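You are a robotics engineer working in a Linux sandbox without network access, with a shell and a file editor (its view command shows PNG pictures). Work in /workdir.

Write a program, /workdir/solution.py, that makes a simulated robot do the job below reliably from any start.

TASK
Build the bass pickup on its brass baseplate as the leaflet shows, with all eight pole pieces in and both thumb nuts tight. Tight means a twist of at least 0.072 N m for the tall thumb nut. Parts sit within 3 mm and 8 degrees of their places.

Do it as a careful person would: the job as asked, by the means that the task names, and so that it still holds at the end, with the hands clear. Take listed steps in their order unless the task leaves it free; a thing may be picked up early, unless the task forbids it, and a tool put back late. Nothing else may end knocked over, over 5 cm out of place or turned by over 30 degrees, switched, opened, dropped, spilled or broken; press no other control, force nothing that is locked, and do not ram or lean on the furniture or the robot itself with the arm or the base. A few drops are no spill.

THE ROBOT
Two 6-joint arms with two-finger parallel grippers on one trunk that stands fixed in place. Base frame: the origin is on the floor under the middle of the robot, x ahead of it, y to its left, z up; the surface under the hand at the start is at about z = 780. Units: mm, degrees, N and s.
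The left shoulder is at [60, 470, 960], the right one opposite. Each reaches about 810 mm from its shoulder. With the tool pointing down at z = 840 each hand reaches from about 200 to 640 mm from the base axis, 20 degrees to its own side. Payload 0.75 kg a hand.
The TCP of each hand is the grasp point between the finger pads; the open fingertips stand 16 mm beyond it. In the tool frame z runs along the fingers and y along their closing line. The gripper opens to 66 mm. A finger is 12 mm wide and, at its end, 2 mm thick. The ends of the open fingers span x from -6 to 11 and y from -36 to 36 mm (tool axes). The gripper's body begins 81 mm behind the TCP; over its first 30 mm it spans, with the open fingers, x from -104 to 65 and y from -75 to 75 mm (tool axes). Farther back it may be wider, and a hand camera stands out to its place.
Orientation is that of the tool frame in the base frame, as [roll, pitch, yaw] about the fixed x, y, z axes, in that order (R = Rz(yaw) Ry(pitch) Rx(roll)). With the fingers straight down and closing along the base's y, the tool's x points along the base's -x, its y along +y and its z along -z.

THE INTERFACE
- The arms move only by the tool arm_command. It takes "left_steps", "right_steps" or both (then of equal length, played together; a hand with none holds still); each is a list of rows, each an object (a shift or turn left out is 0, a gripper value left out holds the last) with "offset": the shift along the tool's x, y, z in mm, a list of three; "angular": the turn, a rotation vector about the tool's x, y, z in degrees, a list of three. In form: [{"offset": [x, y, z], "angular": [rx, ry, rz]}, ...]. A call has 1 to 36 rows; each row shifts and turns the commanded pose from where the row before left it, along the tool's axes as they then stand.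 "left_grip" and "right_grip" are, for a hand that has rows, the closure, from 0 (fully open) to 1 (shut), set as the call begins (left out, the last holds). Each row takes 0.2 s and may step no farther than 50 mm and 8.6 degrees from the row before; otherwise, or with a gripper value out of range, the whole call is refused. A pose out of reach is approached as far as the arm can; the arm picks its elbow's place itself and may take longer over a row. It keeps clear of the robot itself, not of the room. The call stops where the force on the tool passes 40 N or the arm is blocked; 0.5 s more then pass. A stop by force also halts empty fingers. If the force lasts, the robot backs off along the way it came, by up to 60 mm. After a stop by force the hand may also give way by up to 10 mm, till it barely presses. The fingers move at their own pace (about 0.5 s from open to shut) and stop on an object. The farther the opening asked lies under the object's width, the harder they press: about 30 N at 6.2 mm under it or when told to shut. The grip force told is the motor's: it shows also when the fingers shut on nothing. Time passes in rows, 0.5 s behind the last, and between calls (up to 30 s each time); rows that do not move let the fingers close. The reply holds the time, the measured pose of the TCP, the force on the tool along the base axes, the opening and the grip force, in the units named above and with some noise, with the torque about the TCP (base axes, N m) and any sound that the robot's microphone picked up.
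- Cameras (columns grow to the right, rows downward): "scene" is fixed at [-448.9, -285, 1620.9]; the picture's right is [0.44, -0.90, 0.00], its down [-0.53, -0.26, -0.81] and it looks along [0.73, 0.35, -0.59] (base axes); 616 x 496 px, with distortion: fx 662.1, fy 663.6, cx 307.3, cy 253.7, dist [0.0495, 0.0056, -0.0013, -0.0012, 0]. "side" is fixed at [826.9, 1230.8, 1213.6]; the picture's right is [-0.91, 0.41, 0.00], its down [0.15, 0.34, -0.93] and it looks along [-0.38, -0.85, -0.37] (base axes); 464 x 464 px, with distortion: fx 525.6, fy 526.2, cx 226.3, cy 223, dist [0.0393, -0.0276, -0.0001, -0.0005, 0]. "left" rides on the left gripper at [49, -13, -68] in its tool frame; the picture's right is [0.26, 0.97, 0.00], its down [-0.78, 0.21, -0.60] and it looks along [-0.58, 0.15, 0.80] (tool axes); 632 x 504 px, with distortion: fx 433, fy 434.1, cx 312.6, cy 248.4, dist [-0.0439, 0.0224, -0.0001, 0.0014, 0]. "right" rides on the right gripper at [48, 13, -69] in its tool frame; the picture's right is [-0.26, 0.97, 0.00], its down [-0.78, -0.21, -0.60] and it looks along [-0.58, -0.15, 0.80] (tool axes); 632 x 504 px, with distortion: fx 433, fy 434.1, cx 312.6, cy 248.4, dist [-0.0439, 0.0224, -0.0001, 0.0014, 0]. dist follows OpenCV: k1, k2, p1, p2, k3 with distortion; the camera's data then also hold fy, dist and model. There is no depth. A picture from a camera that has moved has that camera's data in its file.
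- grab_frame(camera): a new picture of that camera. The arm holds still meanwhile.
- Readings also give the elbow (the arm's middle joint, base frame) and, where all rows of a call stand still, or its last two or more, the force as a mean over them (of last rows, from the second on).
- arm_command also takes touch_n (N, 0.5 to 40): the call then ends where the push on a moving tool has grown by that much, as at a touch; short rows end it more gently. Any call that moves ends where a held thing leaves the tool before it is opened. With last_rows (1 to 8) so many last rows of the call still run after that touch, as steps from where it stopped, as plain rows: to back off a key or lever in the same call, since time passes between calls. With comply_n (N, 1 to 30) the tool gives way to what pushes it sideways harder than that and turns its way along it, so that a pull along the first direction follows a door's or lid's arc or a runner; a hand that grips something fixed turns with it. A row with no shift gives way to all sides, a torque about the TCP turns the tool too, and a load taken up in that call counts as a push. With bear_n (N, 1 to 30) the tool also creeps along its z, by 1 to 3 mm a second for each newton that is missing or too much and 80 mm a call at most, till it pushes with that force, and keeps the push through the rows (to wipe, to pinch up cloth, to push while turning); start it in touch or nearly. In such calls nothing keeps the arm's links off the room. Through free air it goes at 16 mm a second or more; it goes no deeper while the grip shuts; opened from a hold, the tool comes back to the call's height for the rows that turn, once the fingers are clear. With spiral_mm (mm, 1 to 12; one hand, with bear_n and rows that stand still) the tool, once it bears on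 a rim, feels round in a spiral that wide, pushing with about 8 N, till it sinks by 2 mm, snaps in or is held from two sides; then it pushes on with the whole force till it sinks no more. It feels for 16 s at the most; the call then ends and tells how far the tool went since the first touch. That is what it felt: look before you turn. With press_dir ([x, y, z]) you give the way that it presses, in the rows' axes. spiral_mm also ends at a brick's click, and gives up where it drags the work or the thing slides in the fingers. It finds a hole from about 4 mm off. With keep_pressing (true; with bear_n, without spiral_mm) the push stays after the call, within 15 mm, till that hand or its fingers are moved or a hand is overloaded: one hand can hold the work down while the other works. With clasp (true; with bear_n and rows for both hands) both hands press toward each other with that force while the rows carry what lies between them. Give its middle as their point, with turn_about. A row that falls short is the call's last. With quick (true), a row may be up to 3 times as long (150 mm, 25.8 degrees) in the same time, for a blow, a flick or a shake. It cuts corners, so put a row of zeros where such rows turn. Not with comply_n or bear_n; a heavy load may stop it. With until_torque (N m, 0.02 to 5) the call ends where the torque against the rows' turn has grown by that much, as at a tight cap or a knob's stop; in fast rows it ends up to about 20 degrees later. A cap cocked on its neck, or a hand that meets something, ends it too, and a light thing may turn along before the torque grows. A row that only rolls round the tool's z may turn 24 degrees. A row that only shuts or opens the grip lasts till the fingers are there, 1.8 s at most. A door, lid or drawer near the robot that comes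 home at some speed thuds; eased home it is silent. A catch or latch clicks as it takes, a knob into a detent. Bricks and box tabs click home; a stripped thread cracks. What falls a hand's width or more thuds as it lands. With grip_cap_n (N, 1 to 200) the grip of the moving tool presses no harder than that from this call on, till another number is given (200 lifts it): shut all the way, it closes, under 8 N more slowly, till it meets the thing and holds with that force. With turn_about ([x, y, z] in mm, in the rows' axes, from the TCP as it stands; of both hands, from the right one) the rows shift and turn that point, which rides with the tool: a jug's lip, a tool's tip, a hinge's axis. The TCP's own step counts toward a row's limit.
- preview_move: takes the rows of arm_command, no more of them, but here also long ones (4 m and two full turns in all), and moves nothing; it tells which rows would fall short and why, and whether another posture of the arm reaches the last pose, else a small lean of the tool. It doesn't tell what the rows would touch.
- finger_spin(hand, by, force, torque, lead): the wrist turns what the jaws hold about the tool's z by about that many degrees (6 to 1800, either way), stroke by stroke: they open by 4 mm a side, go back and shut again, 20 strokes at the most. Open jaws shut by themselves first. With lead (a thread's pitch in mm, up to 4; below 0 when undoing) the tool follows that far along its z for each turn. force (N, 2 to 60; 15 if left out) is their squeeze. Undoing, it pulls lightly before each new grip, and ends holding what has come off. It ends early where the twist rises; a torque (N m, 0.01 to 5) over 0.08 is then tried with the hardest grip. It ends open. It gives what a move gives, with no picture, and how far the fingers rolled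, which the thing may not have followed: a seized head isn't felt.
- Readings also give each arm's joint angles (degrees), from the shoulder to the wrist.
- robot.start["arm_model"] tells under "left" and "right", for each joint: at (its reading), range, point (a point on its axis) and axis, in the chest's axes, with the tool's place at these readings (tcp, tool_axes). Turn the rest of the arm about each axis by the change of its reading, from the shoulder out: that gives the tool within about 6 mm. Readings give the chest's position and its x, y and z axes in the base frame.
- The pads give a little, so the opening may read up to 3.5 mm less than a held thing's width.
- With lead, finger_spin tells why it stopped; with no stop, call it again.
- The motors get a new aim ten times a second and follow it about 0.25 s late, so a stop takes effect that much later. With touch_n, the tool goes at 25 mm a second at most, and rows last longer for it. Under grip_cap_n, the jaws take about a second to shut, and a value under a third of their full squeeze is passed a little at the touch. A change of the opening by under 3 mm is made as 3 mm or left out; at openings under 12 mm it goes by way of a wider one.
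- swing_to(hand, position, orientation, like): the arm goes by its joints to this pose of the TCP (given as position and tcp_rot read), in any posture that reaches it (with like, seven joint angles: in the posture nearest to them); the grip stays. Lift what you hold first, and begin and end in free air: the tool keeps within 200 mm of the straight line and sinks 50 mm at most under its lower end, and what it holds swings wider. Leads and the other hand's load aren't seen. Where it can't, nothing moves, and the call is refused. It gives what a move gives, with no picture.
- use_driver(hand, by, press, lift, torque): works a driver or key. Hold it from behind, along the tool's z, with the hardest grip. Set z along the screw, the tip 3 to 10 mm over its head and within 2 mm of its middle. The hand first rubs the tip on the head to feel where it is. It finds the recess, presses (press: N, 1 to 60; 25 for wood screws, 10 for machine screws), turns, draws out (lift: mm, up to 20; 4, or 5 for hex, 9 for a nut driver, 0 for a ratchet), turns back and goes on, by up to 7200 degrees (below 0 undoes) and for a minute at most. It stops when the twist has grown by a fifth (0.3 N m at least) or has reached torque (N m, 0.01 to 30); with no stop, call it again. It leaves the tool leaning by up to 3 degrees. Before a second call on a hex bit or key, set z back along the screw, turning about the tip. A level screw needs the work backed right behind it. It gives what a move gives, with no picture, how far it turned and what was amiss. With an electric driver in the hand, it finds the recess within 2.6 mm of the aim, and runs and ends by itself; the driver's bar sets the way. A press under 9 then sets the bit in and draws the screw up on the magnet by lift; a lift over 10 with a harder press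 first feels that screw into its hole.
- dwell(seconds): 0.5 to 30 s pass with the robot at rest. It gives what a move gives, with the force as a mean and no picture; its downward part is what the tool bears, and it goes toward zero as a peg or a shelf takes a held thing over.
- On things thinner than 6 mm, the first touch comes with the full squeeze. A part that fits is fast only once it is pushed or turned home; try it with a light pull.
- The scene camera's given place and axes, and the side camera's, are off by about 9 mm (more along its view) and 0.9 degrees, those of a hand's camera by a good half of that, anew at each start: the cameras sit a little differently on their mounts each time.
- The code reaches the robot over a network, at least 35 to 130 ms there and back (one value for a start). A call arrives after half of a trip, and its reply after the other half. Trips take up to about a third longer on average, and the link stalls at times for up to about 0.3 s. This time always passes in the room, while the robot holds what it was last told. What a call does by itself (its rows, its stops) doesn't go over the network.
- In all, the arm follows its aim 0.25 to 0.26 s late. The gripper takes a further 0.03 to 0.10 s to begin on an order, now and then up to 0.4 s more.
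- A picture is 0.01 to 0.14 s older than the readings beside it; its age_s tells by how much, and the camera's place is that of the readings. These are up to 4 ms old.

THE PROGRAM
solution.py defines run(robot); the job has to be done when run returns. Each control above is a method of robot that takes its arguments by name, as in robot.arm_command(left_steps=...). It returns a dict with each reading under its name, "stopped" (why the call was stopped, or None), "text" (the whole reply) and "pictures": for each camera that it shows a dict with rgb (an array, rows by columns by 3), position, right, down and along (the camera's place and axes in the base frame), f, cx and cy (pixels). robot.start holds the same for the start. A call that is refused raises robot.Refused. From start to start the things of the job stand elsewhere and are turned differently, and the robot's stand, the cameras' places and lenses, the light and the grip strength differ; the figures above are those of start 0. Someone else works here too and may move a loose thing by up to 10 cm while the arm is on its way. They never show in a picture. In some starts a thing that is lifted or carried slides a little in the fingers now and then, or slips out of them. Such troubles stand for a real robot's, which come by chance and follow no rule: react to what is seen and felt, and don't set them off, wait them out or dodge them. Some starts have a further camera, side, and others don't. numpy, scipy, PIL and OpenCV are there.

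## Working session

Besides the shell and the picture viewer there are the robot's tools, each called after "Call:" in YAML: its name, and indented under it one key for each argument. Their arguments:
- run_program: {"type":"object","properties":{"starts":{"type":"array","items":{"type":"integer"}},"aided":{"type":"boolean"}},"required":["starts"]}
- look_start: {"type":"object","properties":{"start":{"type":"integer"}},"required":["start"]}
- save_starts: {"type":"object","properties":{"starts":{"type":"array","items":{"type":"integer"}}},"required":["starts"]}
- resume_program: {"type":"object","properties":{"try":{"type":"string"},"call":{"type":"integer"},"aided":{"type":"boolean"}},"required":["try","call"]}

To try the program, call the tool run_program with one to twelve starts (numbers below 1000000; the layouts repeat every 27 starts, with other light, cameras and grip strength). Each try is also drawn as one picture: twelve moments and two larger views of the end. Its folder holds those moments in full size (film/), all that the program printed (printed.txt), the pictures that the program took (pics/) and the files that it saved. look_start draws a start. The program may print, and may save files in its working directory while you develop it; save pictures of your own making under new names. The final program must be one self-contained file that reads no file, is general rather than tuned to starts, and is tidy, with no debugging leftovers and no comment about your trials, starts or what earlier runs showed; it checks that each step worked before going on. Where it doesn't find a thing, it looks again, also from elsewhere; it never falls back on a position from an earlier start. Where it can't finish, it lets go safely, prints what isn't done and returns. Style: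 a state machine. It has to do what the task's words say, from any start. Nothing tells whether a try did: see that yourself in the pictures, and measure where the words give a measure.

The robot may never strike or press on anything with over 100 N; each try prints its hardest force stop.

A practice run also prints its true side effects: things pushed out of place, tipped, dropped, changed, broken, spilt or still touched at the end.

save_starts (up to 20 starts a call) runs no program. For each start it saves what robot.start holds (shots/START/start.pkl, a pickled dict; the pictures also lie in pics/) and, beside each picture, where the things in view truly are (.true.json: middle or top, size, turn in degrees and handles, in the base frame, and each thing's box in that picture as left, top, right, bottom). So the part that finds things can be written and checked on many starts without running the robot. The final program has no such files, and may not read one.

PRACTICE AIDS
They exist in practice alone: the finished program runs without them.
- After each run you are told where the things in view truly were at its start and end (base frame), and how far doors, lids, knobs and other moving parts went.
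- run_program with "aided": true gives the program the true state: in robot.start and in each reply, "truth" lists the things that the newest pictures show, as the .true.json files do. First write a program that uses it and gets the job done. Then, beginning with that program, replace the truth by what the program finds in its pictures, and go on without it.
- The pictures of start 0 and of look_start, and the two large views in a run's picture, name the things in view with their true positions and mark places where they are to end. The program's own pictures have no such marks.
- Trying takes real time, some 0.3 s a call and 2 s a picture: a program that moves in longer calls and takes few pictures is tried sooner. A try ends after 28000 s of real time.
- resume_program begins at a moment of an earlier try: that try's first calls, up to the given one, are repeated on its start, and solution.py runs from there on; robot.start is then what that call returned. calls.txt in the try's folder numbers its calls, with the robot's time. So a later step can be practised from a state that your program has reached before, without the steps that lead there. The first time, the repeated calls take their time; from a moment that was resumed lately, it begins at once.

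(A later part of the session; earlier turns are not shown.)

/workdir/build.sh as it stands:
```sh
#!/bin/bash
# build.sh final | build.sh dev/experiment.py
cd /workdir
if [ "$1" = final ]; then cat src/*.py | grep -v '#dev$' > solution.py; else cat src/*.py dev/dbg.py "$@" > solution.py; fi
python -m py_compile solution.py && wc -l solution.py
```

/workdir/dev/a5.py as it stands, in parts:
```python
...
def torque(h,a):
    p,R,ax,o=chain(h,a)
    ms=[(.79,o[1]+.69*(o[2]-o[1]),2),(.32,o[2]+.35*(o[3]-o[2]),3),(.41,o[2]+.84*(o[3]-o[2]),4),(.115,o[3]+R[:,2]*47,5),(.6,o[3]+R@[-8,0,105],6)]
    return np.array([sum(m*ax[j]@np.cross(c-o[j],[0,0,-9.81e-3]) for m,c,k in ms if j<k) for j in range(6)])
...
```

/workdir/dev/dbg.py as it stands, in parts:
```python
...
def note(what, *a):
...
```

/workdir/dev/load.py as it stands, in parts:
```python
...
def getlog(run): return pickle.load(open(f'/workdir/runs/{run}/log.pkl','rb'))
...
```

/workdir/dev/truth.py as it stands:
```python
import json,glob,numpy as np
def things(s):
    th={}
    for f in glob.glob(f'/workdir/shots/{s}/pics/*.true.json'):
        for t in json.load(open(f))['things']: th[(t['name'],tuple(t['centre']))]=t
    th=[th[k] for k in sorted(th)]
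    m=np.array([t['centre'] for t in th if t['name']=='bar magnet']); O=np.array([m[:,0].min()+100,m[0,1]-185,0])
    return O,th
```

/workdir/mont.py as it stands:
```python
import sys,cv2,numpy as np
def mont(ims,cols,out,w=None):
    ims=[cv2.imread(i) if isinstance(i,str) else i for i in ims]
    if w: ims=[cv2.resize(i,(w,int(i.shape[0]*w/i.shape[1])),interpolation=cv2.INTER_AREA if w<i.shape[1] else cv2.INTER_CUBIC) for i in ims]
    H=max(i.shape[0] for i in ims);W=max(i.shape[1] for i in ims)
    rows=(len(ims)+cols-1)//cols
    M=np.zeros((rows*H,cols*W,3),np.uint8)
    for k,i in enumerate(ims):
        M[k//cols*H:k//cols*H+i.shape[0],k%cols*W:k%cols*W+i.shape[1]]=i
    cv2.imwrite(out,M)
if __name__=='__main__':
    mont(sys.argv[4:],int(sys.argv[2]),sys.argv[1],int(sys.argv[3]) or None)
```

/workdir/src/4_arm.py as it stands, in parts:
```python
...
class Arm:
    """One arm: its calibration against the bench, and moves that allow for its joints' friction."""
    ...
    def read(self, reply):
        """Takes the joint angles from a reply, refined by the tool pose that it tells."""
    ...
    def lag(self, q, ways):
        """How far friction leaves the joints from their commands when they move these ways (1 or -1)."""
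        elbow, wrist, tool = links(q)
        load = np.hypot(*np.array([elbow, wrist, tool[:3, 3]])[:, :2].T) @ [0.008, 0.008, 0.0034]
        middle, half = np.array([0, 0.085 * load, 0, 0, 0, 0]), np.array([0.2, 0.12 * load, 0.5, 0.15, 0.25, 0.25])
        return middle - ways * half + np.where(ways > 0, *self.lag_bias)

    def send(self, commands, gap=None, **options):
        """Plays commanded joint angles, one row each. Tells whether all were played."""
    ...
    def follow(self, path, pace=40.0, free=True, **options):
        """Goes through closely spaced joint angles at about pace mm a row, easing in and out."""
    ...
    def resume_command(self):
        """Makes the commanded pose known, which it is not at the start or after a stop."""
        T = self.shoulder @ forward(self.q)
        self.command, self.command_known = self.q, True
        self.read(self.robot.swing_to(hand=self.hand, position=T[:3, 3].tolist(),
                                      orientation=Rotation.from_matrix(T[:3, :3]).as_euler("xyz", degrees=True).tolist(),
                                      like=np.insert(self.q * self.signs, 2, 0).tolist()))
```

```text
truly, at the end (base frame, mm): bar magnet middle [330.0, 365.0, 801.0], turned -90.0 degrees; pickup coil middle [359.0, 254.0, 798.0], turned 63.0 degrees; bar magnet middle [375.0, 365.0, 801.0], turned -90.0 degrees; pickup coil middle [516.0, 339.0, 798.0], turned 123.0 degrees; pole piece middle [426.0, 25.0, 802.0], turned 0.0 degrees; pole piece middle [295.0, 133.0, 790.0], turned 115.0 degrees; pole piece middle [304.0, 28.0, 802.0], turned 48.0 degrees; pole piece middle [531.0, 169.0, 785.0], turned -91.0 degrees; pole piece middle [347.0, 101.0, 802.0], turned -135.0 degrees; pole piece middle [304.0, 237.0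, 802.0], turned 34.0 degrees; pole piece middle [502.0, 205.0, 802.0], turned 141.0 degrees; pole piece middle [528.0, -50.0, 790.0], turned -104.0 degrees; pickup cover middle [470.0, -5.0, 804.0], turned -90.0 degrees; tall thumb nut middle [435.0, 288.0, 801.0], turned -4.0 degrees; tall thumb nut middle [340.0, 145.0, 803.0], turned -90.0 degrees; pickup work board middle [410.0, 180.0, 789.0], turned -90.0 degrees
Traceback (most recent call last):
  File "solution.py", line 1011, in run
    experiment(Counted(robot))
    ~~~~~~~~~~^^^^^^^^^^^^^^^^
  File "solution.py", line 1018, in experiment
    job = Job(robot); views = job.survey()
                              ~~~~~~~~~~^^
  File "solution.py", line 972, in survey
    arm.straight(shift(z=max(1110 - arm.tool()[2, 3], 1)) @ arm.tool(), 40)
    ~~~~~~~~~~~~^^^^^^^^^^^^^^^^^^^^^^^^^^^^^^^^^^^^^^^^^^^^^^^^^^^^^^^^^^^
  File "solution.py", line 757, in straight
    raise Setback(f"the {self.hand} arm cannot reach along its way")
<run_path>.Setback: the right arm cannot reach along its way

calls 3 cpu 0 wall 5

start 17: the program ran to its end; ended at 18 s after 11 calls; force stops 0; side effects: none; picture: runs/006_start17/film.png
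truly, at the start (base frame, mm): bar magnet middle [280.0, 165.0, 801.0], turned -90.0 degrees; pickup coil middle [368.0, 213.0, 798.0], turned 80.0 degrees; bar magnet middle [325.0, 165.0, 801.0], turned -90.0 degrees; pickup coil middle [473.0, 170.0, 798.0], turned 120.0 degrees; pole piece middle [240.0, -37.0, 785.0], turned 97.0 degrees; pole piece middle [239.0, 18.0, 790.0], turned -8.0 degrees; pole piece middle [284.0, -300.0, 785.0], turned -2.0 degrees; pole piece middle [482.0, -67.0, 790.0], turned -47.0 degrees; pole piece middle [267.0, -202.0, 802.0], turned -93.0 degrees; pole piece middle [386.0, -144.0, 802.0], turned -109.0 degrees; pole piece middle [239.0, -87.0, 790.0], turned -164.0 degrees; pole piece middle [367.0, -214.0, 802.0], turned -137.0 degrees; pickup cover middle [481.0, -176.0, 803.0], turned 90.0 degrees; tall thumb nut middle [400.0, 94.0, 800.0], turned 70.0 degrees; tall thumb nut middle [326.0, 14.0, 800.0], turned -23.0 degrees; pickup baseplate middle [380.0, -20.0, 800.0], turned -90.0 degrees
truly, at the end (base frame, mm): bar magnet middle [280.0, 165.0, 801.0], turned -90.0 degrees; pickup coil middle [368.0, 213.0, 798.0], turned 80.0 degrees; bar magnet middle [325.0, 165.0, 801.0], turned -90.0 degrees; pickup coil middle [473.0, 170.0, 798.0], turned 120.0 degrees; pole piece middle [240.0, -37.0, 785.0], turned 97.0 degrees; pole piece middle [239.0, 18.0, 790.0], turned -8.0 degrees; pole piece middle [284.0, -300.0, 785.0], turned -2.0 degrees; pole piece middle [482.0, -67.0, 790.0], turned -47.0 degrees; pole piece middle [267.0, -202.0, 802.0], turned -93.0 degrees; pole piece middle [386.0, -144.0, 802.0], turned -109.0 degrees; pole piece middle [239.0, -87.0, 790.0], turned -164.0 degrees; pole piece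 middle [367.0, -214.0, 802.0], turned -137.0 degrees; pickup cover middle [481.0, -176.0, 803.0], turned 90.0 degrees; tall thumb nut middle [400.0, 94.0, 800.0], turned 70.0 degrees; tall thumb nut middle [326.0, 14.0, 800.0], turned -23.0 degrees; pickup baseplate middle [380.0, -20.0, 800.0], turned -90.0 degrees
[7] view left ok=True share=0.89 trim=[-0. -0.  0.  0.  0. -0.]
[9] view left ok=True share=0.83 trim=[ 0.02  0.04  0.05  0.01  0.01 -0.02]
[11] view left ok=True share=0.86 trim=[ 0.06 -0.01 -0.04 -0.   -0.02  0.02]
Traceback (most recent call last):
  File "solution.py", line 1011, in run
    experiment(Counted(robot))
    ~~~~~~~~~~^^^^^^^^^^^^^^^^
  File "solution.py", line 1018, in experiment
    job = Job(robot); views = job.survey()
                              ~~~~~~~~~~^^
  File "solution.py", line 974, in survey
    views = self.tour(ZONE, 270)
  File "solution.py", line 965, in tour
    self.travel(arm, left.pop(k))
    ~~~~~~~~~~~^^^^^^^^^^^^^^^^^^
  File "solution.py", line 946, in travel
    if not arm.follow(self.room().route(arm, q, hand_balls(arm.gap))):
                      ~~~~~~~~~~~~~~~~~^^^^^^^^^^^^^^^^^^^^^^^^^^^^^
  File "solution.py", line 876, in route
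    raise Setback(f"the {arm.hand} arm has no free way")
<run_path>.Setback: the left arm has no free way

calls 11 cpu 4 wall 33

start 18: the program ran to its end; ended at 3 s after 3 calls; force stops 0; side effects: none; picture: runs/006_start18/film.png
truly, at the start (base frame, mm): bar magnet middle [330.0, 365.0, 801.0], turned -90.0 degrees; pickup coil middle [421.0, 321.0, 798.0], turned 78.0 degrees; bar magnet middle [375.0, 365.0, 801.0], turned -90.0 degrees; pickup coil middle [485.0, 365.0, 798.0], turned -90.0 degrees; pole piece middle [357.0, 135.0, 802.0], turned -77.0 degrees; pole piece middle [392.0, -101.0, 785.0], turned -180.0 degrees; pole piece middle [343.0, -103.0, 785.0], turned 6.0 degrees; pole piece middle [314.0, 139.0, 802.0], turned 144.0 degrees; pole piece middle [477.0, 211.0, 802.0], turned 1.0 degrees; pole piece middle [294.0, 101.0, 790.0], turned 36.0 degrees; pole piece middle [533.0, 68.0, 790.0], turned -96.0 degrees; pole piece middle [534.0, -48.0, 790.0], turned 144.0 degrees; pickup cover middle [470.0, -5.0, 804.0], turned -90.0 degrees; tall thumb nut middle [287.0, 193.0, 791.0], turned 168.0 degrees; tall thumb nut middle [482.0, 268.0, 801.0], turned -166.0 degrees; pickup work board middle [410.0, 180.0, 789.0], turned -90.0 degrees
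truly, at the end (base frame, mm): bar magnet middle [330.0, 365.0, 801.0], turned -90.0 degrees; pickup coil middle [421.0, 321.0, 798.0], turned 78.0 degrees; bar magnet middle [375.0, 365.0, 801.0], turned -90.0 degrees; pickup coil middle [485.0, 365.0, 798.0], turned -90.0 degrees; pole piece middle [357.0, 135.0, 802.0], turned -77.0 degrees; pole piece middle [392.0, -101.0, 785.0], turned -180.0 degrees; pole piece middle [343.0, -103.0, 785.0], turned 6.0 degrees; pole piece middle [314.0, 139.0, 802.0], turned 144.0 degrees; pole piece middle [477.0, 211.0, 802.0], turned 1.0 degrees; pole piece middle [294.0, 101.0, 790.0], turned 36.0 degrees; pole piece middle [533.0, 68.0, 790.0], turned -96.0 degrees; pole piece middle [534.0, -48.0, 790.0], turned 144.0 degrees; pickup cover middle [470.0, -5.0, 804.0], turned -90.0 degrees; tall thumb nut middle [287.0, 193.0, 791.0], turned 168.0 degrees; tall thumb nut middle [482.0, 268.0, 801.0], turned -166.0 degrees; pickup work board middle [410.0, 180.0, 789.0], turned -90.0 degrees
Traceback (most recent call last):
  File "solution.py", line 1011, in run
    experiment(Counted(robot))
    ~~~~~~~~~~^^^^^^^^^^^^^^^^
  File "solution.py", line 1018, in experiment
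    job = Job(robot); views = job.survey()
                              ~~~~~~~~~~^^
  File "solution.py", line 972, in survey
    arm.straight(shift(z=max(1110 - arm.tool()[2, 3], 1)) @ arm.tool(), 40)
    ~~~~~~~~~~~~^^^^^^^^^^^^^^^^^^^^^^^^^^^^^^^^^^^^^^^^^^^^^^^^^^^^^^^^^^^
  File "solution.py", line 757, in straight
    raise Setback(f"the {self.hand} arm cannot reach along its way")
<run_path>.Setback: the right arm cannot reach along its way

calls 3 cpu 0 wall 5

start 19: the program ran to its end; ended at 176 s after 94 calls; force stops 0; side effects: none; picture: runs/006_start19/film.png
truly, at the start (base frame, mm): bar magnet middle [280.0, 215.0, 801.0], turned -90.0 degrees; pickup coil middle [380.0, 215.0, 798.0], turned -90.0 degrees; bar magnet middle [325.0, 215.0, 801.0], turned -90.0 degrees; pickup coil middle [474.0, 226.0, 797.0], turned 122.0 degrees; pole piece middle [372.0, -190.0, 802.0], turned -22.0 degrees; pole piece middle [240.0, -236.0, 785.0], turned 90.0 degrees; pole piece middle [450.0, -260.0, 785.0], turned -173.0 degrees; pole piece middle [282.0, 91.0, 802.0], turned 175.0 degrees; pole piece middle [245.0, -18.0, 790.0], turned 49.0 degrees; pole piece middle [482.0, -10.0, 785.0], turned 94.0 degrees; pole piece middle [448.0, -35.0, 802.0], turned -102.0 degrees; pole piece middle [334.0, 86.0, 802.0], turned -122.0 degrees; pickup cover middle [455.0, -150.0, 804.0], turned 57.0 degrees; tall thumb nut middle [255.0, 81.0, 800.0], turned 21.0 degrees; tall thumb nut middle [223.0, -149.0, 788.0], turned 154.0 degrees; pickup baseplate middle [380.0, 30.0, 800.0], turned -90.0 degrees
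truly, at the end (base frame, mm): bar magnet middle [280.0, 215.0, 801.0], turned -90.0 degrees; pickup coil middle [380.0, 215.0, 798.0], turned -90.0 degrees; bar magnet middle [325.0, 215.0, 801.0], turned -90.0 degrees; pickup coil middle [474.0, 226.0, 797.0], turned 122.0 degrees; pole piece middle [372.0, -190.0, 802.0], turned -22.0 degrees; pole piece middle [240.0, -236.0, 785.0], turned 90.0 degrees; pole piece middle [450.0, -260.0, 785.0], turned -173.0 degrees; pole piece middle [282.0, 91.0, 802.0], turned 175.0 degrees; pole piece middle [245.0, -18.0, 790.0], turned 49.0 degrees; pole piece middle [482.0, -10.0, 785.0], turned 94.0 degrees; pole piece middle [448.0, -35.0, 802.0], turned -102.0 degrees; pole piece middle [334.0, 86.0, 802.0], turned -122.0 degrees; pickup cover middle [455.0, -150.0, 804.0], turned 57.0 degrees; tall thumb nut middle [255.0, 81.0, 800.0], turned 21.0 degrees; tall thumb nut middle [223.0, -149.0, 788.0], turned 154.0 degrees; pickup baseplate middle [380.0, 30.0, 800.0], turned -90.0 degrees
[7] view left ok=True share=0.93 trim=[-0.  0.  0.  0. -0.  0.]
[9] view left ok=True share=0.77 trim=[ 0.01  0.16 -0.07 -0.03 -0.   -0.02]
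[11] view left ok=True share=0.88 trim=[-0.04  0.   -0.02 -0.01  0.02  0.03]
[13] view left ok=True share=0.79 trim=[ 0.06 -0.05  0.03  0.02  0.02  0.01]
[15] view left ok=True share=0.83 trim=[0.1  0.1  0.02 0.   0.03 0.  ]
[17] view left ok=True share=0.94 trim=[-0.04  0.15 -0.13  0.04  0.01 -0.03]
[20] view right ok=True share=0.96 trim=[-0.  0. -0. -0. -0. -0.]
[22] view right ok=True share=0.92 trim=[ 0.01 -0.01  0.03 -0.   -0.    0.  ]
[24] view right ok=True share=0.91 trim=[ 0.05  0.19 -0.24 -0.01 -0.    0.07]
[26] view right ok=True share=0.91 trim=[ 0.03 -0.06  0.08 -0.01  0.01 -0.03]
[28] view right ok=True share=0.92 trim=[ 0.06 -0.01 -0.07 -0.02 -0.01 -0.04]
[30] view right ok=True share=0.93 trim=[ 0.06  0.01 -0.19  0.06 -0.06 -0.  ]
left True [ -0.26  -0.73   0.42   1.77  -1.22  -1.23 -12.36   7.55   1.68   0.39   0.37  -0.26   5.42   1.16   1.43   0.12   0.03  -0.45] [0.5  0.22 0.15 0.09 0.12 0.13 0.57 0.47 0.74 0.16 0.16 0.5  0.2  0.24 0.27 0.06 0.05 0.09]
right True [ 0.35  0.14 -0.33 -2.21  1.3  -0.15 -6.65 11.45  1.01 -0.1   0.13  0.35 -3.91 -5.01  5.98 -0.36  0.12  0.61] [0.5  0.14 0.11 0.05 0.08 0.11 0.46 0.51 0.65 0.12 0.09 0.5  0.19 0.18 0.24 0.05 0.04 0.08]
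[34] view left ok=True share=0.97 trim=[-0.15 -0.2  -0.28  0.03 -0.   -0.04]
[-1.85  3.44 -8.17] False 6 [ 1.33 -0.56  2.88] [ 0.7   1.29 -2.98]
[45] view left ok=True share=0.92 trim=[ 0.09 -0.05  0.11 -0.01  0.02  0.03]
[ 0.62  0.26 -0.46] False 6 [-0.33  0.36 -0.66] [-0.58  0.16  0.11]
[ 0.98 -0.53  0.23] False 6 [ 0.07 -0.25  1.23] [ 0.8  -0.5  -0.12]
[-0.35 -0.2  -0.54] False 6 [0.22 0.1  0.33] [-0.11 -0.32 -1.04]
[0.75 0.07 0.65] False 6 [ 0.02  1.04 -2.41] [-1.04  2.   -1.45]
[ 0.06 -0.39 -0.01] False 6 [-0.67  0.7  -1.18] [ 0.49 -0.75  2.58]
[[ 0.21  0.94  0.22 -0.1   0.16  0.44]
 [ 0.07  0.69  0.07 -0.03  0.31 -0.2 ]] 176.3
calls 94 cpu 7 wall 295

start 20: the program ran to its end; ended at 3 s after 3 calls; force stops 0; side effects: none; picture: runs/006_start20/film.png
truly, at the start (base frame, mm): bar magnet middle [280.0, 315.0, 801.0], turned -90.0 degrees; pickup coil middle [423.0, 325.0, 798.0], turned -20.0 degrees; bar magnet middle [325.0, 315.0, 801.0], turned -90.0 degrees; pickup coil middle [480.0, 236.0, 794.0], turned 101.0 degrees; pole piece middle [431.0, 207.0, 802.0], turned -8.0 degrees; pole piece middle [230.0, -26.0, 785.0], turned 88.0 degrees; pole piece middle [286.0, 157.0, 802.0], turned -31.0 degrees; pole piece middle [240.0, 46.0, 785.0], turned 90.0 degrees; pole piece middle [480.0, -21.0, 785.0], turned 89.0 degrees; pole piece middle [369.0, 20.0, 802.0], turned 39.0 degrees; pole piece middle [321.0, 95.0, 802.0], turned 89.0 degrees; pole piece middle [369.0, -10.0, 802.0], turned 22.0 degrees; pickup cover middle [420.0, -55.0, 804.0], turned -90.0 degrees; tall thumb nut middle [236.0, 290.0, 791.0], turned -178.0 degrees; tall thumb nut middle [235.0, 108.0, 788.0], turned 140.0 degrees; pickup work board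 middle [360.0, 130.0, 789.0], turned -90.0 degrees
truly, at the end (base frame, mm): bar magnet middle [280.0, 315.0, 801.0], turned -90.0 degrees; pickup coil middle [423.0, 325.0, 798.0], turned -20.0 degrees; bar magnet middle [325.0, 315.0, 801.0], turned -90.0 degrees; pickup coil middle [480.0, 236.0, 794.0], turned 101.0 degrees; pole piece middle [431.0, 207.0, 802.0], turned -8.0 degrees; pole piece middle [230.0, -26.0, 785.0], turned 88.0 degrees; pole piece middle [286.0, 157.0, 802.0], turned -31.0 degrees; pole piece middle [240.0, 46.0, 785.0], turned 90.0 degrees; pole piece middle [480.0, -21.0, 785.0], turned 89.0 degrees; pole piece middle [369.0, 20.0, 802.0], turned 39.0 degrees; pole piece middle [321.0, 95.0, 802.0], turned 89.0 degrees; pole piece middle [369.0, -10.0, 802.0], turned 22.0 degrees; pickup cover middle [420.0, -55.0, 804.0], turned -90.0 degrees; tall thumb nut middle [236.0, 290.0, 791.0], turned -178.0 degrees; tall thumb nut middle [235.0, 108.0, 788.0], turned 140.0 degrees; pickup work board middle [360.0, 130.0, 789.0], turned -90.0 degrees
Traceback (most recent call last):
  File "solution.py", line 1011, in run
    experiment(Counted(robot))
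    ~~~~~~~~~~^^^^^^^^^^^^^^^^
  File "solution.py", line 1018, in experiment
    job = Job(robot); views = job.survey()
                              ~~~~~~~~~~^^
  File "solution.py", line 972, in survey
    arm.straight(shift(z=max(1110 - arm.tool()[2, 3], 1)) @ arm.tool(), 40)
    ~~~~~~~~~~~~^^^^^^^^^^^^^^^^^^^^^^^^^^^^^^^^^^^^^^^^^^^^^^^^^^^^^^^^^^^
  File "solution.py", line 757, in straight
    raise Setback(f"the {self.hand} arm cannot reach along its way")
<run_path>.Setback: the right arm cannot reach along its way

calls 3 cpu 0 wall 4

start 3: the program ran to its end; ended at 159 s after 89 calls; force stops 0; side effects: none; picture: runs/006_start3/film.png
truly, at the start (base frame, mm): bar magnet middle [330.0, 115.0, 801.0], turned -90.0 degrees; pickup coil middle [430.0, 115.0, 798.0], turned -90.0 degrees; bar magnet middle [375.0, 115.0, 801.0], turned -90.0 degrees; pickup coil middle [501.0, 164.0, 798.0], turned 106.0 degrees; pole piece middle [531.0, -123.0, 785.0], turned -87.0 degrees; pole piece middle [347.0, -99.0, 802.0], turned 53.0 degrees; pole piece middle [287.0, -322.0, 790.0], turned 95.0 degrees; pole piece middle [289.0, -232.0, 790.0], turned -59.0 degrees; pole piece middle [371.0, 26.0, 802.0], turned -2.0 degrees; pole piece middle [542.0, 60.0, 785.0], turned 88.0 degrees; pole piece middle [332.0, 44.0, 802.0], turned -176.0 degrees; pole piece middle [422.0, -302.0, 802.0], turned 29.0 degrees; pickup cover middle [470.0, -255.0, 804.0], turned -90.0 degrees; tall thumb nut middle [534.0, -182.0, 788.0], turned -85.0 degrees; tall thumb nut middle [322.0, -15.0, 801.0], turned 90.0 degrees; pickup work board middle [410.0, -70.0, 789.0], turned -90.0 degrees
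truly, at the end (base frame, mm): bar magnet middle [330.0, 115.0, 801.0], turned -90.0 degrees; pickup coil middle [430.0, 115.0, 798.0], turned -90.0 degrees; bar magnet middle [375.0, 115.0, 801.0], turned -90.0 degrees; pickup coil middle [501.0, 164.0, 798.0], turned 106.0 degrees; pole piece middle [347.0, -99.0, 802.0], turned 53.0 degrees; pole piece middle [287.0, -322.0, 790.0], turned 95.0 degrees; pole piece middle [289.0, -232.0, 790.0], turned -59.0 degrees; pole piece middle [371.0, 26.0, 802.0], turned -2.0 degrees; pole piece middle [542.0, 60.0, 785.0], turned 88.0 degrees; pole piece middle [332.0, 44.0, 802.0], turned -176.0 degrees; pole piece middle [422.0, -302.0, 802.0], turned 29.0 degrees; pickup cover middle [470.0, -255.0, 804.0], turned -90.0 degrees; tall thumb nut middle [534.0, -182.0, 788.0], turned -85.0 degrees; tall thumb nut middle [322.0, -15.0, 801.0], turned 90.0 degrees; pickup baseplate middle [430.0, -70.0, 800.0], turned -90.0 degrees; pickup work board middle [410.0, -70.0, 789.0], turned -90.0 degrees
[7] view left ok=True share=0.90 trim=[-0.   -0.   -0.01  0.   -0.    0.  ]
[9] view left ok=True share=0.85 trim=[-0.    0.02 -0.03 -0.   -0.01  0.  ]
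[11] view left ok=True share=0.76 trim=[ 0.01  0.   -0.28  0.01  0.01 -0.01]
[13] view left ok=True share=0.68 trim=[ 0.2   0.1  -0.3   0.03 -0.01  0.02]
[15] view left ok=True share=0.86 trim=[ 0.12 -0.    0.2   0.01 -0.03 -0.02]
[18] view right ok=True share=1.00 trim=[ 0. -0. -0.  0.  0.  0.]
[20] view right ok=True share=0.99 trim=[-0.    0.    0.02  0.   -0.   -0.  ]
[22] view right ok=True share=1.00 trim=[-0.    0.04 -0.09  0.01 -0.03  0.04]
[24] view right ok=True share=0.98 trim=[-0.04  0.1  -0.01  0.01  0.    0.03]
[26] view right ok=True share=0.99 trim=[ 0.06  0.06  0.16  0.03 -0.02 -0.02]
[28] view right ok=True share=0.94 trim=[ 0.04 -0.01 -0.04 -0.03 -0.02 -0.02]
left True [ 0.05  0.35  0.22  0.06  0.72 -1.57 -6.85 -0.07  1.9  -0.18 -0.26  0.05 -9.38  4.55  7.68 -0.02  0.46  0.06] [0.5  0.34 0.22 0.1  0.09 0.17 0.75 1.19 0.89 0.17 0.2  0.5  0.22 0.23 0.26 0.08 0.05 0.08]
right True [ 0.08  0.21  0.22 -0.35  1.37 -3.3  -4.37 -0.01  1.52  0.04 -0.27  0.08 -4.06  0.34  3.96  0.18 -0.1   0.41] [0.5  0.15 0.11 0.05 0.09 0.12 0.45 0.46 0.64 0.09 0.11 0.5  0.19 0.18 0.24 0.05 0.04 0.08]
[31] view right ok=True share=0.97 trim=[ 0.04 -0.1   0.27  0.04  0.02  0.03]
[-2.83 -3.62 -9.09] False 6 [-0.65 -1.28 -0.7 ] [-1.58 -1.25 -3.37]
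[42] view right ok=True share=0.96 trim=[-0.05  0.05  0.13 -0.01  0.02  0.03]
[ 0.98  0.36 -0.85] False 6 [-0.71 -0.75 -0.73] [ 0.45 -0.11 -0.58]
[ 1.66  0.89 -0.07] False 6 [-0.43  0.39  0.99] [ 1.23 -0.28  1.34]
[-0.61 -1.64 -0.56] True 4 [ 0.03 -0.02 -0.42] [-0.63  0.58  0.93]
[ 0.32  0.71 -2.12] False 6 [ 0.12 -0.67  0.6 ] [1.35 0.8  3.07]
[ 0.78 -0.9   1.53] False 6 [0.6  0.09 0.2 ] [ 1.76 -0.23 -0.81]
[[-0.08  0.68  0.35  0.13  0.45 -0.01]
 [-0.23  0.61 -0.09 -0.13  0.03 -0.11]] 158.8
calls 89 cpu 7 wall 265
```

```bash
cd /workdir
python - <<'E'
exec(open('dev/load.py').read())
L=[e for e in getlog('006_start19') if e[0]=='move']
L=[e for e in L if e[1]>31]
for a,b in zip(L[:24],L[1:25]):
    _,n,h,qt,q,c,w,pace,t,T,g=b
    print(n,'t%.1f'%(t-a[8]),int(pace),'want',(qt-a[4]).round(2),'got-want',(q-qt),'lag',q-c)
print(q)
E
grep -n "" runs/006_start19/calls.txt | sed -n '33,40p' | cut -c1-250
```

```text
35 t2.0 12 want [-0.02  1.75  2.85  0.11 -4.75 -0.27] got-want [0.04 0.57 0.48 0.01 0.07 0.18] lag [ 0.24  0.3  -0.02 -0.14  0.32  0.43]
36 t1.6 4 want [-0.04 -0.57 -0.48 -0.01 -0.07 -0.18] got-want [ 0.02  0.55 -0.1   0.1  -0.02  0.07] lag [ 0.25  2.13  0.4  -0.04  0.28  0.45]
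37 t1.5 4 want [ 0.    0.   -1.04 -0.18  1.46 -0.  ] got-want [-0.1  -0.04  0.5   0.16 -0.28 -0.62] lag [ 0.15  2.09  0.93  0.31 -0.53 -0.18]
38 t1.4 4 want [ 0.    0.   -0.4   0.15  0.15  0.4 ] got-want [ 0.   -0.06 -0.04 -0.17  0.28  0.45] lag [ 0.16  2.03  0.74 -0.32 -0.17  0.2 ]
39 t1.5 4 want [ 0.    0.    0.17  0.17 -0.44 -0.44] got-want [ 0.01 -0.01 -0.21  0.01  0.41 -0.08] lag [ 0.16  2.02 -0.37 -0.26  0.69  0.34]
40 t1.4 4 want [ 0.    0.    0.23 -0.03 -0.43  0.1 ] got-want [-0.01 -0.02  0.15 -0.31 -0.27 -0.1 ] lag [ 0.16  2.   -0.16 -0.05  0.29 -0.04]
41 t1.4 4 want [ 0.    0.   -0.11  0.34  0.22  0.08] got-want [-0.   -0.07 -0.44  0.27  0.41 -0.08] lag [ 0.16  1.93  0.31  0.01  0.16 -0.09]
42 t1.9 4 want [ 0.08  0.45  1.9  -0.49 -2.88  0.22] got-want [ 0.14  0.39 -0.18  0.    0.25  0.38] lag [-0.06  0.52 -0.38  0.04  0.62  0.31]
43 t2.0 12 want [-0.15 -3.61 -3.19 -0.03  6.33 -0.32] got-want [-0.13  0.39 -0.04  0.1   0.2  -0.5 ] lag [ 0.12  2.34  0.4   0.14  0.23 -0.13]
44 t2.7 40 want [  2.89  -2.72   4.12  -0.78  -1.94 -46.47] got-want [-0.01 -0.07  0.35  0.01 -0.54  0.29] lag [-0.11  2.1   0.02  0.12  0.01  0.3 ]
46 t2.1 12 want [-0.03  2.63  2.37  0.03 -4.73 -0.24] got-want [ 0.08 -0.02  0.15 -0.04 -0.28  0.51] lag [ 0.24  0.4  -0.18 -0.1   0.26  0.53]
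47 t1.4 4 want [ 0.    0.   -0.12 -0.21  0.24 -0.33] got-want [-0.04  0.25 -0.06  0.08 -0.05 -0.04] lag [0.19 0.64 0.35 0.2  0.12 0.34]
48 t1.4 4 want [ 0.    0.   -0.45  0.06  0.71 -0.07] got-want [-0.    0.01  0.41 -0.05 -0.55  0.07] lag [ 0.19  0.66  0.78 -0.14 -0.41  0.42]
49 t1.5 4 want [ 0.    0.   -0.44  0.06  0.59 -0.07] got-want [ 0.   -0.    0.15 -0.03 -0.05  0.07] lag [ 0.19  0.65  0.8  -0.16 -0.3   0.46]
50 t1.4 4 want [ 0.    0.   -0.14  0.03  0.04 -0.06] got-want [ 0.   -0.01  0.11 -0.03  0.02  0.06] lag [ 0.19  0.64  0.87 -0.18 -0.26  0.5 ]
51 t1.4 4 want [ 0.    0.   -0.09  0.02 -0.05 -0.06] got-want [-0.04  0.05 -0.5   0.26 -0.   -0.63] lag [ 0.16  0.7   0.33  0.09  0.34 -0.14]
52 t1.5 4 want [ 0.   -0.28  0.98 -0.15 -0.61  0.55] got-want [-0.01 -0.01  0.14  0.   -0.09 -0.56] lag [ 0.15  2.19 -0.08  0.18  0.26 -0.36]
53 t1.8 4 want [ 0.01  0.84  0.45 -0.01 -1.34  0.56] got-want [-0.03 -0.   -0.05 -0.03  0.22  0.31] lag [ 0.12  0.4  -0.17  0.14  0.51  0.12]
54 t2.2 12 want [ 0.02 -3.38 -3.2   0.05  6.41 -0.35] got-want [ 0.1   0.16 -0.02 -0.07  0.32  0.39] lag [-0.    2.33  0.47 -0.06  0.05  0.45]
55 t2.7 40 want [  0.21  -0.48   0.59  -0.01  -0.56 -50.05] got-want [ 0.05 -0.14  0.08  0.06 -0.3  -0.04] lag [ 0.02  2.14 -0.07 -0.    0.13  0.3 ]
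56 t1.8 12 want [-0.04  2.7   2.56 -0.07 -4.9   0.07] got-want [ 0.06  0.04 -0.09 -0.04 -0.17  0.06] lag [ 0.27  0.45 -0.25  0.13  0.27  0.09]
57 t1.4 4 want [ 0.    0.    0.   -0.14  0.29  0.08] got-want [-0.18  0.21  0.27  0.14 -0.   -0.34] lag [ 0.09  0.65  0.03  0.29 -0.05 -0.26]
58 t1.4 4 want [ 0.12 -0.25 -0.18  0.04 -0.12  0.2 ] got-want [-0.05 -0.07 -0.31 -0.05  0.03  0.19] lag [-0.08  2.22  0.16 -0.09  0.35  0.03]
59 t1.5 4 want [ 0.    0.    0.46  0.19 -0.22 -0.29] got-want [ 0.03 -0.1   0.18 -0.1  -0.34 -0.  ] lag [-0.04  2.12 -0.04 -0.17 -0.    0.33]
[-51.55  34.31  79.35  -2.03  54.92  52.88]
33:33 76.2 s arm_command
34:34 76.3 s grab_frame
35:35 78.2 s arm_command
36:36 79.8 s arm_command
37:37 81.3 s arm_command
38:38 82.7 s arm_command
39:39 84.2 s arm_command
40:40 85.6 s arm_command
```

```bash
cd /workdir; cat > dev/x2.py <<'E'
def experiment(robot):
    arm = Arm(robot, "left", np.zeros(3)); arm.resume_command()
    q0 = np.array([-50., 22, 80, 0, 75, 40])
    arm.follow(np.linspace(arm.q, arm.q - [0, 12, 0, 0, 0, 0], 5)); arm.follow(np.linspace(arm.q, q0 - [0, 12, 0, 0, 0, 0], 20)); arm.follow(np.linspace(arm.q, q0, 5))
    def go(tag, rows):
        q, c = arm.q, arm.command
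        arm.send(np.array(rows)); note("keep", "x", tag, np.array(rows) - c, arm.q - q, arm.q - arm.command, arm.reply["time_s"])
    W = np.array([0, 0, 0, 1, 1, 1.]); rng = np.random.default_rng(0)
    for A in (1.0, 1.5, 2.5):
        for k in range(8):
            c = q0 + W * rng.uniform(-.3, .3, 6); go(f"wrist back-forth {A}", [c - A * W, c])
        for k in range(8):
            c = q0 + W * rng.uniform(-.3, .3, 6); go(f"wrist back-wait-forth {A}", [c - A * W, c - A * W, c])
    for k in range(8):
        c = q0 + W * rng.uniform(-.3, .3, 6); go("wrist back-slow", [c - 2 * W, c - 2 * W, c - W, c - .3 * W, c])
    for k in range(8):
        c = q0 + W * rng.uniform(-.3, .3, 6); go("wrist dither", [c + a * W for a in (1.5, -1.25, 1.05, -.9, .75, -.6, .5, -.4, .3, -.2, .1, 0)])
    for step in (0.1, 0.25):
        for k in range(10): go(f"wrist steps {step}", [arm.command + step * W])
    for k in range(10): go("wrist kicks", [arm.command - .5 * W, arm.command - .1 * W])
    B = np.array([.6, 2, -1.5, 1.2, 1.5, 1.2])
    for k in range(8):
        c = q0 + rng.uniform(-.2, .2, 6); go("all", [c - 1.5 * B, c - 1.5 * B, c - .6 * B, c])
    S = np.array([0, 1, 0, 0, 0, 0.])
    for k in range(3):
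        go("up", [q0 - 4 * S, q0 - 4 * S, q0 - 2 * S, q0 - S]); go("centre", [(1 - S) * arm.q + S * arm.command])
        for i in range(6): go(f"j2 {k}", [arm.command + S * (.15, .3, .3)[k] * (i + 1) / (1, 1, 4)[k] for i in range((1, 1, 4)[k])])
E
./build.sh dev/x2.py
```

```text
1042 solution.py
```

Call:
run_program:
  starts: [19,3]
  aided: true

```text
start 19: the program ran to its end; ended at 166 s after 130 calls; force stops 0; side effects: none; picture: runs/007_start19/film.png
truly, at the start (base frame, mm): bar magnet middle [280.0, 215.0, 801.0], turned -90.0 degrees; pickup coil middle [380.0, 215.0, 798.0], turned -90.0 degrees; bar magnet middle [325.0, 215.0, 801.0], turned -90.0 degrees; pickup coil middle [474.0, 226.0, 797.0], turned 122.0 degrees; pole piece middle [372.0, -190.0, 802.0], turned -22.0 degrees; pole piece middle [240.0, -236.0, 785.0], turned 90.0 degrees; pole piece middle [450.0, -260.0, 785.0], turned -173.0 degrees; pole piece middle [282.0, 91.0, 802.0], turned 175.0 degrees; pole piece middle [245.0, -18.0, 790.0], turned 49.0 degrees; pole piece middle [482.0, -10.0, 785.0], turned 94.0 degrees; pole piece middle [448.0, -35.0, 802.0], turned -102.0 degrees; pole piece middle [334.0, 86.0, 802.0], turned -122.0 degrees; pickup cover middle [455.0, -150.0, 804.0], turned 57.0 degrees; tall thumb nut middle [255.0, 81.0, 800.0], turned 21.0 degrees; tall thumb nut middle [223.0, -149.0, 788.0], turned 154.0 degrees; pickup baseplate middle [380.0, 30.0, 800.0], turned -90.0 degrees
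truly, at the end (base frame, mm): bar magnet middle [280.0, 215.0, 801.0], turned -90.0 degrees; pickup coil middle [380.0, 215.0, 798.0], turned -90.0 degrees; bar magnet middle [325.0, 215.0, 801.0], turned -90.0 degrees; pickup coil middle [474.0, 226.0, 797.0], turned 122.0 degrees; pole piece middle [372.0, -190.0, 802.0], turned -22.0 degrees; pole piece middle [240.0, -236.0, 785.0], turned 90.0 degrees; pole piece middle [450.0, -260.0, 785.0], turned -173.0 degrees; pole piece middle [282.0, 91.0, 802.0], turned 175.0 degrees; pole piece middle [245.0, -18.0, 790.0], turned 49.0 degrees; pole piece middle [482.0, -10.0, 785.0], turned 94.0 degrees; pole piece middle [448.0, -35.0, 802.0], turned -102.0 degrees; pole piece middle [334.0, 86.0, 802.0], turned -122.0 degrees; pickup cover middle [455.0, -150.0, 804.0], turned 57.0 degrees; tall thumb nut middle [255.0, 81.0, 800.0], turned 21.0 degrees; tall thumb nut middle [223.0, -149.0, 788.0], turned 154.0 degrees; pickup baseplate middle [380.0, 30.0, 800.0], turned -90.0 degrees
calls 130 cpu 1 wall 255

start 3: the program ran to its end; ended at 156 s after 130 calls; force stops 0; side effects: none; picture: runs/007_start3/film.png
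truly, at the start (base frame, mm): bar magnet middle [330.0, 115.0, 801.0], turned -90.0 degrees; pickup coil middle [430.0, 115.0, 798.0], turned -90.0 degrees; bar magnet middle [375.0, 115.0, 801.0], turned -90.0 degrees; pickup coil middle [501.0, 164.0, 798.0], turned 106.0 degrees; pole piece middle [531.0, -123.0, 785.0], turned -87.0 degrees; pole piece middle [347.0, -99.0, 802.0], turned 53.0 degrees; pole piece middle [287.0, -322.0, 790.0], turned 95.0 degrees; pole piece middle [289.0, -232.0, 790.0], turned -59.0 degrees; pole piece middle [371.0, 26.0, 802.0], turned -2.0 degrees; pole piece middle [542.0, 60.0, 785.0], turned 88.0 degrees; pole piece middle [332.0, 44.0, 802.0], turned -176.0 degrees; pole piece middle [422.0, -302.0, 802.0], turned 29.0 degrees; pickup cover middle [470.0, -255.0, 804.0], turned -90.0 degrees; tall thumb nut middle [534.0, -182.0, 788.0], turned -85.0 degrees; tall thumb nut middle [322.0, -15.0, 801.0], turned 90.0 degrees; pickup work board middle [410.0, -70.0, 789.0], turned -90.0 degrees
truly, at the end (base frame, mm): bar magnet middle [330.0, 115.0, 801.0], turned -90.0 degrees; pickup coil middle [430.0, 115.0, 798.0], turned -90.0 degrees; bar magnet middle [375.0, 115.0, 801.0], turned -90.0 degrees; pickup coil middle [501.0, 164.0, 798.0], turned 106.0 degrees; pole piece middle [531.0, -123.0, 785.0], turned -87.0 degrees; pole piece middle [347.0, -99.0, 802.0], turned 53.0 degrees; pole piece middle [287.0, -322.0, 790.0], turned 95.0 degrees; pole piece middle [289.0, -232.0, 790.0], turned -59.0 degrees; pole piece middle [371.0, 26.0, 802.0], turned -2.0 degrees; pole piece middle [542.0, 60.0, 785.0], turned 88.0 degrees; pole piece middle [332.0, 44.0, 802.0], turned -176.0 degrees; pole piece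 middle [422.0, -302.0, 802.0], turned 29.0 degrees; pickup cover middle [470.0, -255.0, 804.0], turned -90.0 degrees; tall thumb nut middle [534.0, -182.0, 788.0], turned -85.0 degrees; tall thumb nut middle [322.0, -15.0, 801.0], turned 90.0 degrees; pickup work board middle [410.0, -70.0, 789.0], turned -90.0 degrees
calls 130 cpu 1 wall 236
```

```bash
cd /workdir; python - <<'E'
exec(open('dev/load.py').read())
from itertools import groupby
for run in ('007_start19','007_start3'):
    L=[e[2:] for e in getlog(run) if e[0]=='x']; print(run)
    for tag,g in groupby(L,key=lambda e:e[0]):
        g=list(g); lag=np.array([e[3] for e in g]); dq=np.array([e[2] for e in g])
        if 'steps' in tag or 'kick' in tag: print(' ',tag,'dq5',dq[:,4],'dq4',dq[:,3])
        elif tag.startswith('j2'): print(' ',tag,'dq2',dq[:,1],'lag2',lag[:,1],'others',np.abs(dq.sum(0)))
        elif len(g)>1: print(' ',tag,'lag',lag[1:].mean(0),'sd',lag[1:].std(0))
E
```

```text
007_start19
  wrist back-forth 1.0 lag [ 0.07  0.46  0.49 -0.24 -0.28  0.01] sd [0.02 0.04 0.01 0.1  0.1  0.14]
  wrist back-wait-forth 1.0 lag [ 0.05  0.57  0.39 -0.13 -0.21 -0.02] sd [0.02 0.02 0.02 0.14 0.12 0.09]
  wrist back-forth 1.5 lag [ 0.04  0.61  0.39 -0.17 -0.16 -0.19] sd [0.01 0.01 0.01 0.14 0.07 0.09]
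  wrist back-wait-forth 1.5 lag [-0.02  0.67  0.4  -0.18 -0.25 -0.15] sd [0.01 0.03 0.03 0.09 0.15 0.13]
  wrist back-forth 2.5 lag [-0.03  0.7   0.4  -0.22 -0.24 -0.21] sd [0.01 0.01 0.01 0.07 0.1  0.08]
  wrist back-wait-forth 2.5 lag [-0.05  0.73  0.36 -0.26 -0.17 -0.1 ] sd [0.01 0.01 0.04 0.1  0.16 0.15]
  wrist back-slow lag [-0.07  0.74  0.3  -0.16 -0.11 -0.04] sd [0.   0.02 0.06 0.14 0.13 0.16]
  wrist dither lag [-0.07  0.8   0.26  0.08  0.15 -0.02] sd [0.01 0.01 0.06 0.06 0.08 0.1 ]
  wrist steps 0.1 dq5 [-0.    0.35  0.   -0.13 -0.03  0.44  0.11  0.01 -0.01  0.  ] dq4 [ 0.    0.1   0.    0.29 -0.    0.03  0.05  0.03  0.31 -0.  ]
  wrist steps 0.25 dq5 [ 0.43  0.48 -0.    0.04  0.27  0.08  0.25  0.25  0.31  0.23] dq4 [0.13 0.4  0.17 0.51 0.08 0.09 0.53 0.08 0.02 0.54]
  wrist kicks dq5 [ 0.27 -0.09 -0.11 -0.22 -0.26 -0.2   0.01 -0.03  0.08 -0.09] dq4 [-0.03 -0.1  -0.12 -0.03 -0.09 -0.06 -0.06 -0.15 -0.05 -0.08]
  all lag [-0.24  0.15  1.15 -0.12 -0.29 -0.21] sd [0.05 0.08 0.1  0.1  0.12 0.13]
  j2 0 dq2 [0.03 0.04 0.36 0.08 0.08 0.11] lag2 [ 0.08 -0.03  0.18  0.11  0.04  0.  ] others [0.02 0.7  0.48 0.01 0.12 0.  ]
  j2 1 dq2 [0.42 0.03 0.45 0.38 0.17 0.64] lag2 [ 0.21 -0.06  0.09  0.17  0.04  0.37] others [0.02 2.08 0.19 0.01 0.21 0.01]
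  j2 2 dq2 [0.4  0.07 0.46 0.33 0.3  0.47] lag2 [ 0.22 -0.01  0.15  0.18  0.19  0.36] others [0.05 2.04 0.17 0.04 0.14 0.01]
007_start3
  wrist back-forth 1.0 lag [ 0.    0.57  0.43 -0.14 -0.07 -0.1 ] sd [0.03 0.09 0.11 0.13 0.21 0.09]
  wrist back-wait-forth 1.0 lag [ 0.01  0.68  0.23 -0.15 -0.05 -0.21] sd [0.01 0.03 0.03 0.12 0.16 0.11]
  wrist back-forth 1.5 lag [-0.    0.73 -0.02 -0.21  0.06 -0.26] sd [0.01 0.02 0.05 0.12 0.18 0.07]
  wrist back-wait-forth 1.5 lag [-0.08  0.79  0.12 -0.01 -0.18 -0.41] sd [0.01 0.01 0.08 0.05 0.11 0.09]
  wrist back-forth 2.5 lag [-0.06  0.8   0.12 -0.19  0.08 -0.11] sd [0.02 0.01 0.08 0.12 0.22 0.1 ]
  wrist back-wait-forth 2.5 lag [-0.01  0.8   0.17 -0.25 -0.13 -0.25] sd [0.01 0.01 0.04 0.11 0.14 0.21]
  wrist back-slow lag [-0.02  0.83  0.11 -0.15  0.21 -0.17] sd [0.01 0.01 0.1  0.07 0.17 0.21]
  wrist dither lag [-0.07  0.84  0.22  0.05  0.37 -0.03] sd [0.02 0.03 0.19 0.04 0.13 0.07]
  wrist steps 0.1 dq5 [-0.    0.08  0.12 -0.    0.02  0.    0.06  0.    0.22  0.14] dq4 [ 0.    0.11  0.11  0.01  0.21  0.05  0.01  0.23 -0.01  0.2 ]
  wrist steps 0.25 dq5 [0.28 0.39 0.   0.27 0.31 0.02 0.19 0.4  0.37 0.33] dq4 [0.09 0.18 0.3  0.61 0.02 0.2  0.21 0.26 0.31 0.22]
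  wrist kicks dq5 [-0.02 -0.09  0.09 -0.22 -0.06 -0.29  0.06 -0.2   0.   -0.2 ] dq4 [-0.09 -0.21 -0.12 -0.12 -0.17  0.03 -0.   -0.16 -0.   -0.19]
  all lag [-0.25  0.07  1.08 -0.17 -0.05 -0.18] sd [0.09 0.12 0.22 0.09 0.13 0.11]
  j2 0 dq2 [ 0.05  0.12  0.44  0.01  0.06 -0.  ] lag2 [ 0.02 -0.02  0.27  0.13  0.04 -0.12] others [0.01 0.66 0.61 0.   0.37 0.  ]
  j2 1 dq2 [0.48 0.01 0.16 0.5  0.13 0.51] lag2 [ 0.31  0.03 -0.11  0.09 -0.08  0.13] others [0.   1.79 0.13 0.   0.05 0.01]
  j2 2 dq2 [0.   0.   0.63 0.19 0.4  0.44] lag2 [ 0.16 -0.14  0.19  0.09  0.19  0.32] others [0.   1.66 0.27 0.08 0.25 0.02]
```

```bash
cd /workdir; python - <<'E'
exec(open('dev/load.py').read())
import a5
for s in (1,3,9,10,19):
  for hand in('left','right'):
    L=[e for e in getlog(f'006_start{s}') if e[0]=='move' and e[2]==hand]
    q=np.array([e[4] for e in L]); lag=(q-np.array([e[5] for e in L]))[1:]; d=np.diff(q,axis=0); w=np.array([e[6] for e in L])[1:]; T=np.array([a5.torque(hand,a) for a in q[1:]])
    out=[]
    for j in range(6):
        k=(abs(d[:,j])>.7)&(np.sign(d[:,j])==w[:,j])
        A=np.c_[np.ones(k.sum()),-w[k,j]]*(T[k,j:j+1] if j in(1,2) else 1)
        if j in(3,4): A=np.c_[A,T[k,j]]
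        x=np.linalg.lstsq(A,lag[k,j],rcond=None)[0]; out.append(' '.join('%5.2f'%v for v in x)+' (%.2f)'%(lag[k,j]-A@x).std())
    print(s,hand[0],len(L),' | '.join(out))
E
```

```text
1 l 68 -0.02  0.22 (0.07) |  0.17  0.11 (0.14) |  0.08  0.11 (0.27) |  0.08  0.18  1.42 (0.11) |  0.05  0.18  0.98 (0.27) |  0.19  0.04 (0.19)
1 r 10 -0.06  0.29 (0.20) |  0.20  0.12 (0.18) |  0.11  0.06 (0.17) |  0.02  0.19  0.76 (0.13) | -0.12  0.14  1.06 (0.16) | -0.04  0.25 (0.14)
3 l 7 -0.03  0.10 (0.16) |  0.15  0.10 (0.04) |  0.16  0.10 (0.17) |  0.11  0.12  1.26 (0.11) | -0.04  0.22 -0.65 (0.15) | -0.14  0.44 (0.06)
3 r 66  0.03  0.14 (0.23) |  0.18  0.12 (0.21) |  0.06  0.09 (0.41) |  0.03  0.04  1.76 (0.16) |  0.06  0.07  0.73 (0.32) |  0.15  0.15 (0.21)
9 l 8 -0.03  0.19 (0.13) |  0.16  0.11 (0.17) |  0.10  0.10 (0.18) |  0.04  0.06  1.14 (0.14) | -0.02  0.25  0.97 (0.17) | -0.01  0.16 (0.19)
9 r 29 -0.05  0.22 (0.14) |  0.17  0.12 (0.32) |  0.19  0.16 (0.79) |  0.05  0.36 -0.26 (0.06) | -0.00  0.22 -0.68 (0.45) | -0.06  0.21 (0.23)
10 l 68 -0.07  0.19 (0.14) |  0.15  0.11 (0.18) |  0.14  0.10 (0.34) | -0.03 -0.00  1.23 (0.10) |  0.00  0.19  0.82 (0.30) | -0.12  0.20 (0.28)
10 r 8  0.09  0.38 (0.20) |  0.13  0.11 (0.26) |  0.27  0.13 (0.44) |  0.04  0.16  0.78 (0.06) | -0.22  0.10 -2.29 (0.18) | -0.16  0.04 (0.10)
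19 l 68  0.09  0.15 (0.08) |  0.18  0.12 (0.17) |  0.05  0.11 (0.25) | -0.09  0.12  1.05 (0.13) |  0.08  0.13  0.74 (0.25) |  0.14  0.10 (0.18)
19 r 9  0.11  0.27 (0.18) |  0.17  0.12 (0.11) |  0.11  0.14 (0.10) | -0.06  0.10  0.63 (0.09) |  0.06  0.15  0.52 (0.08) | -0.05  0.14 (0.15)
```

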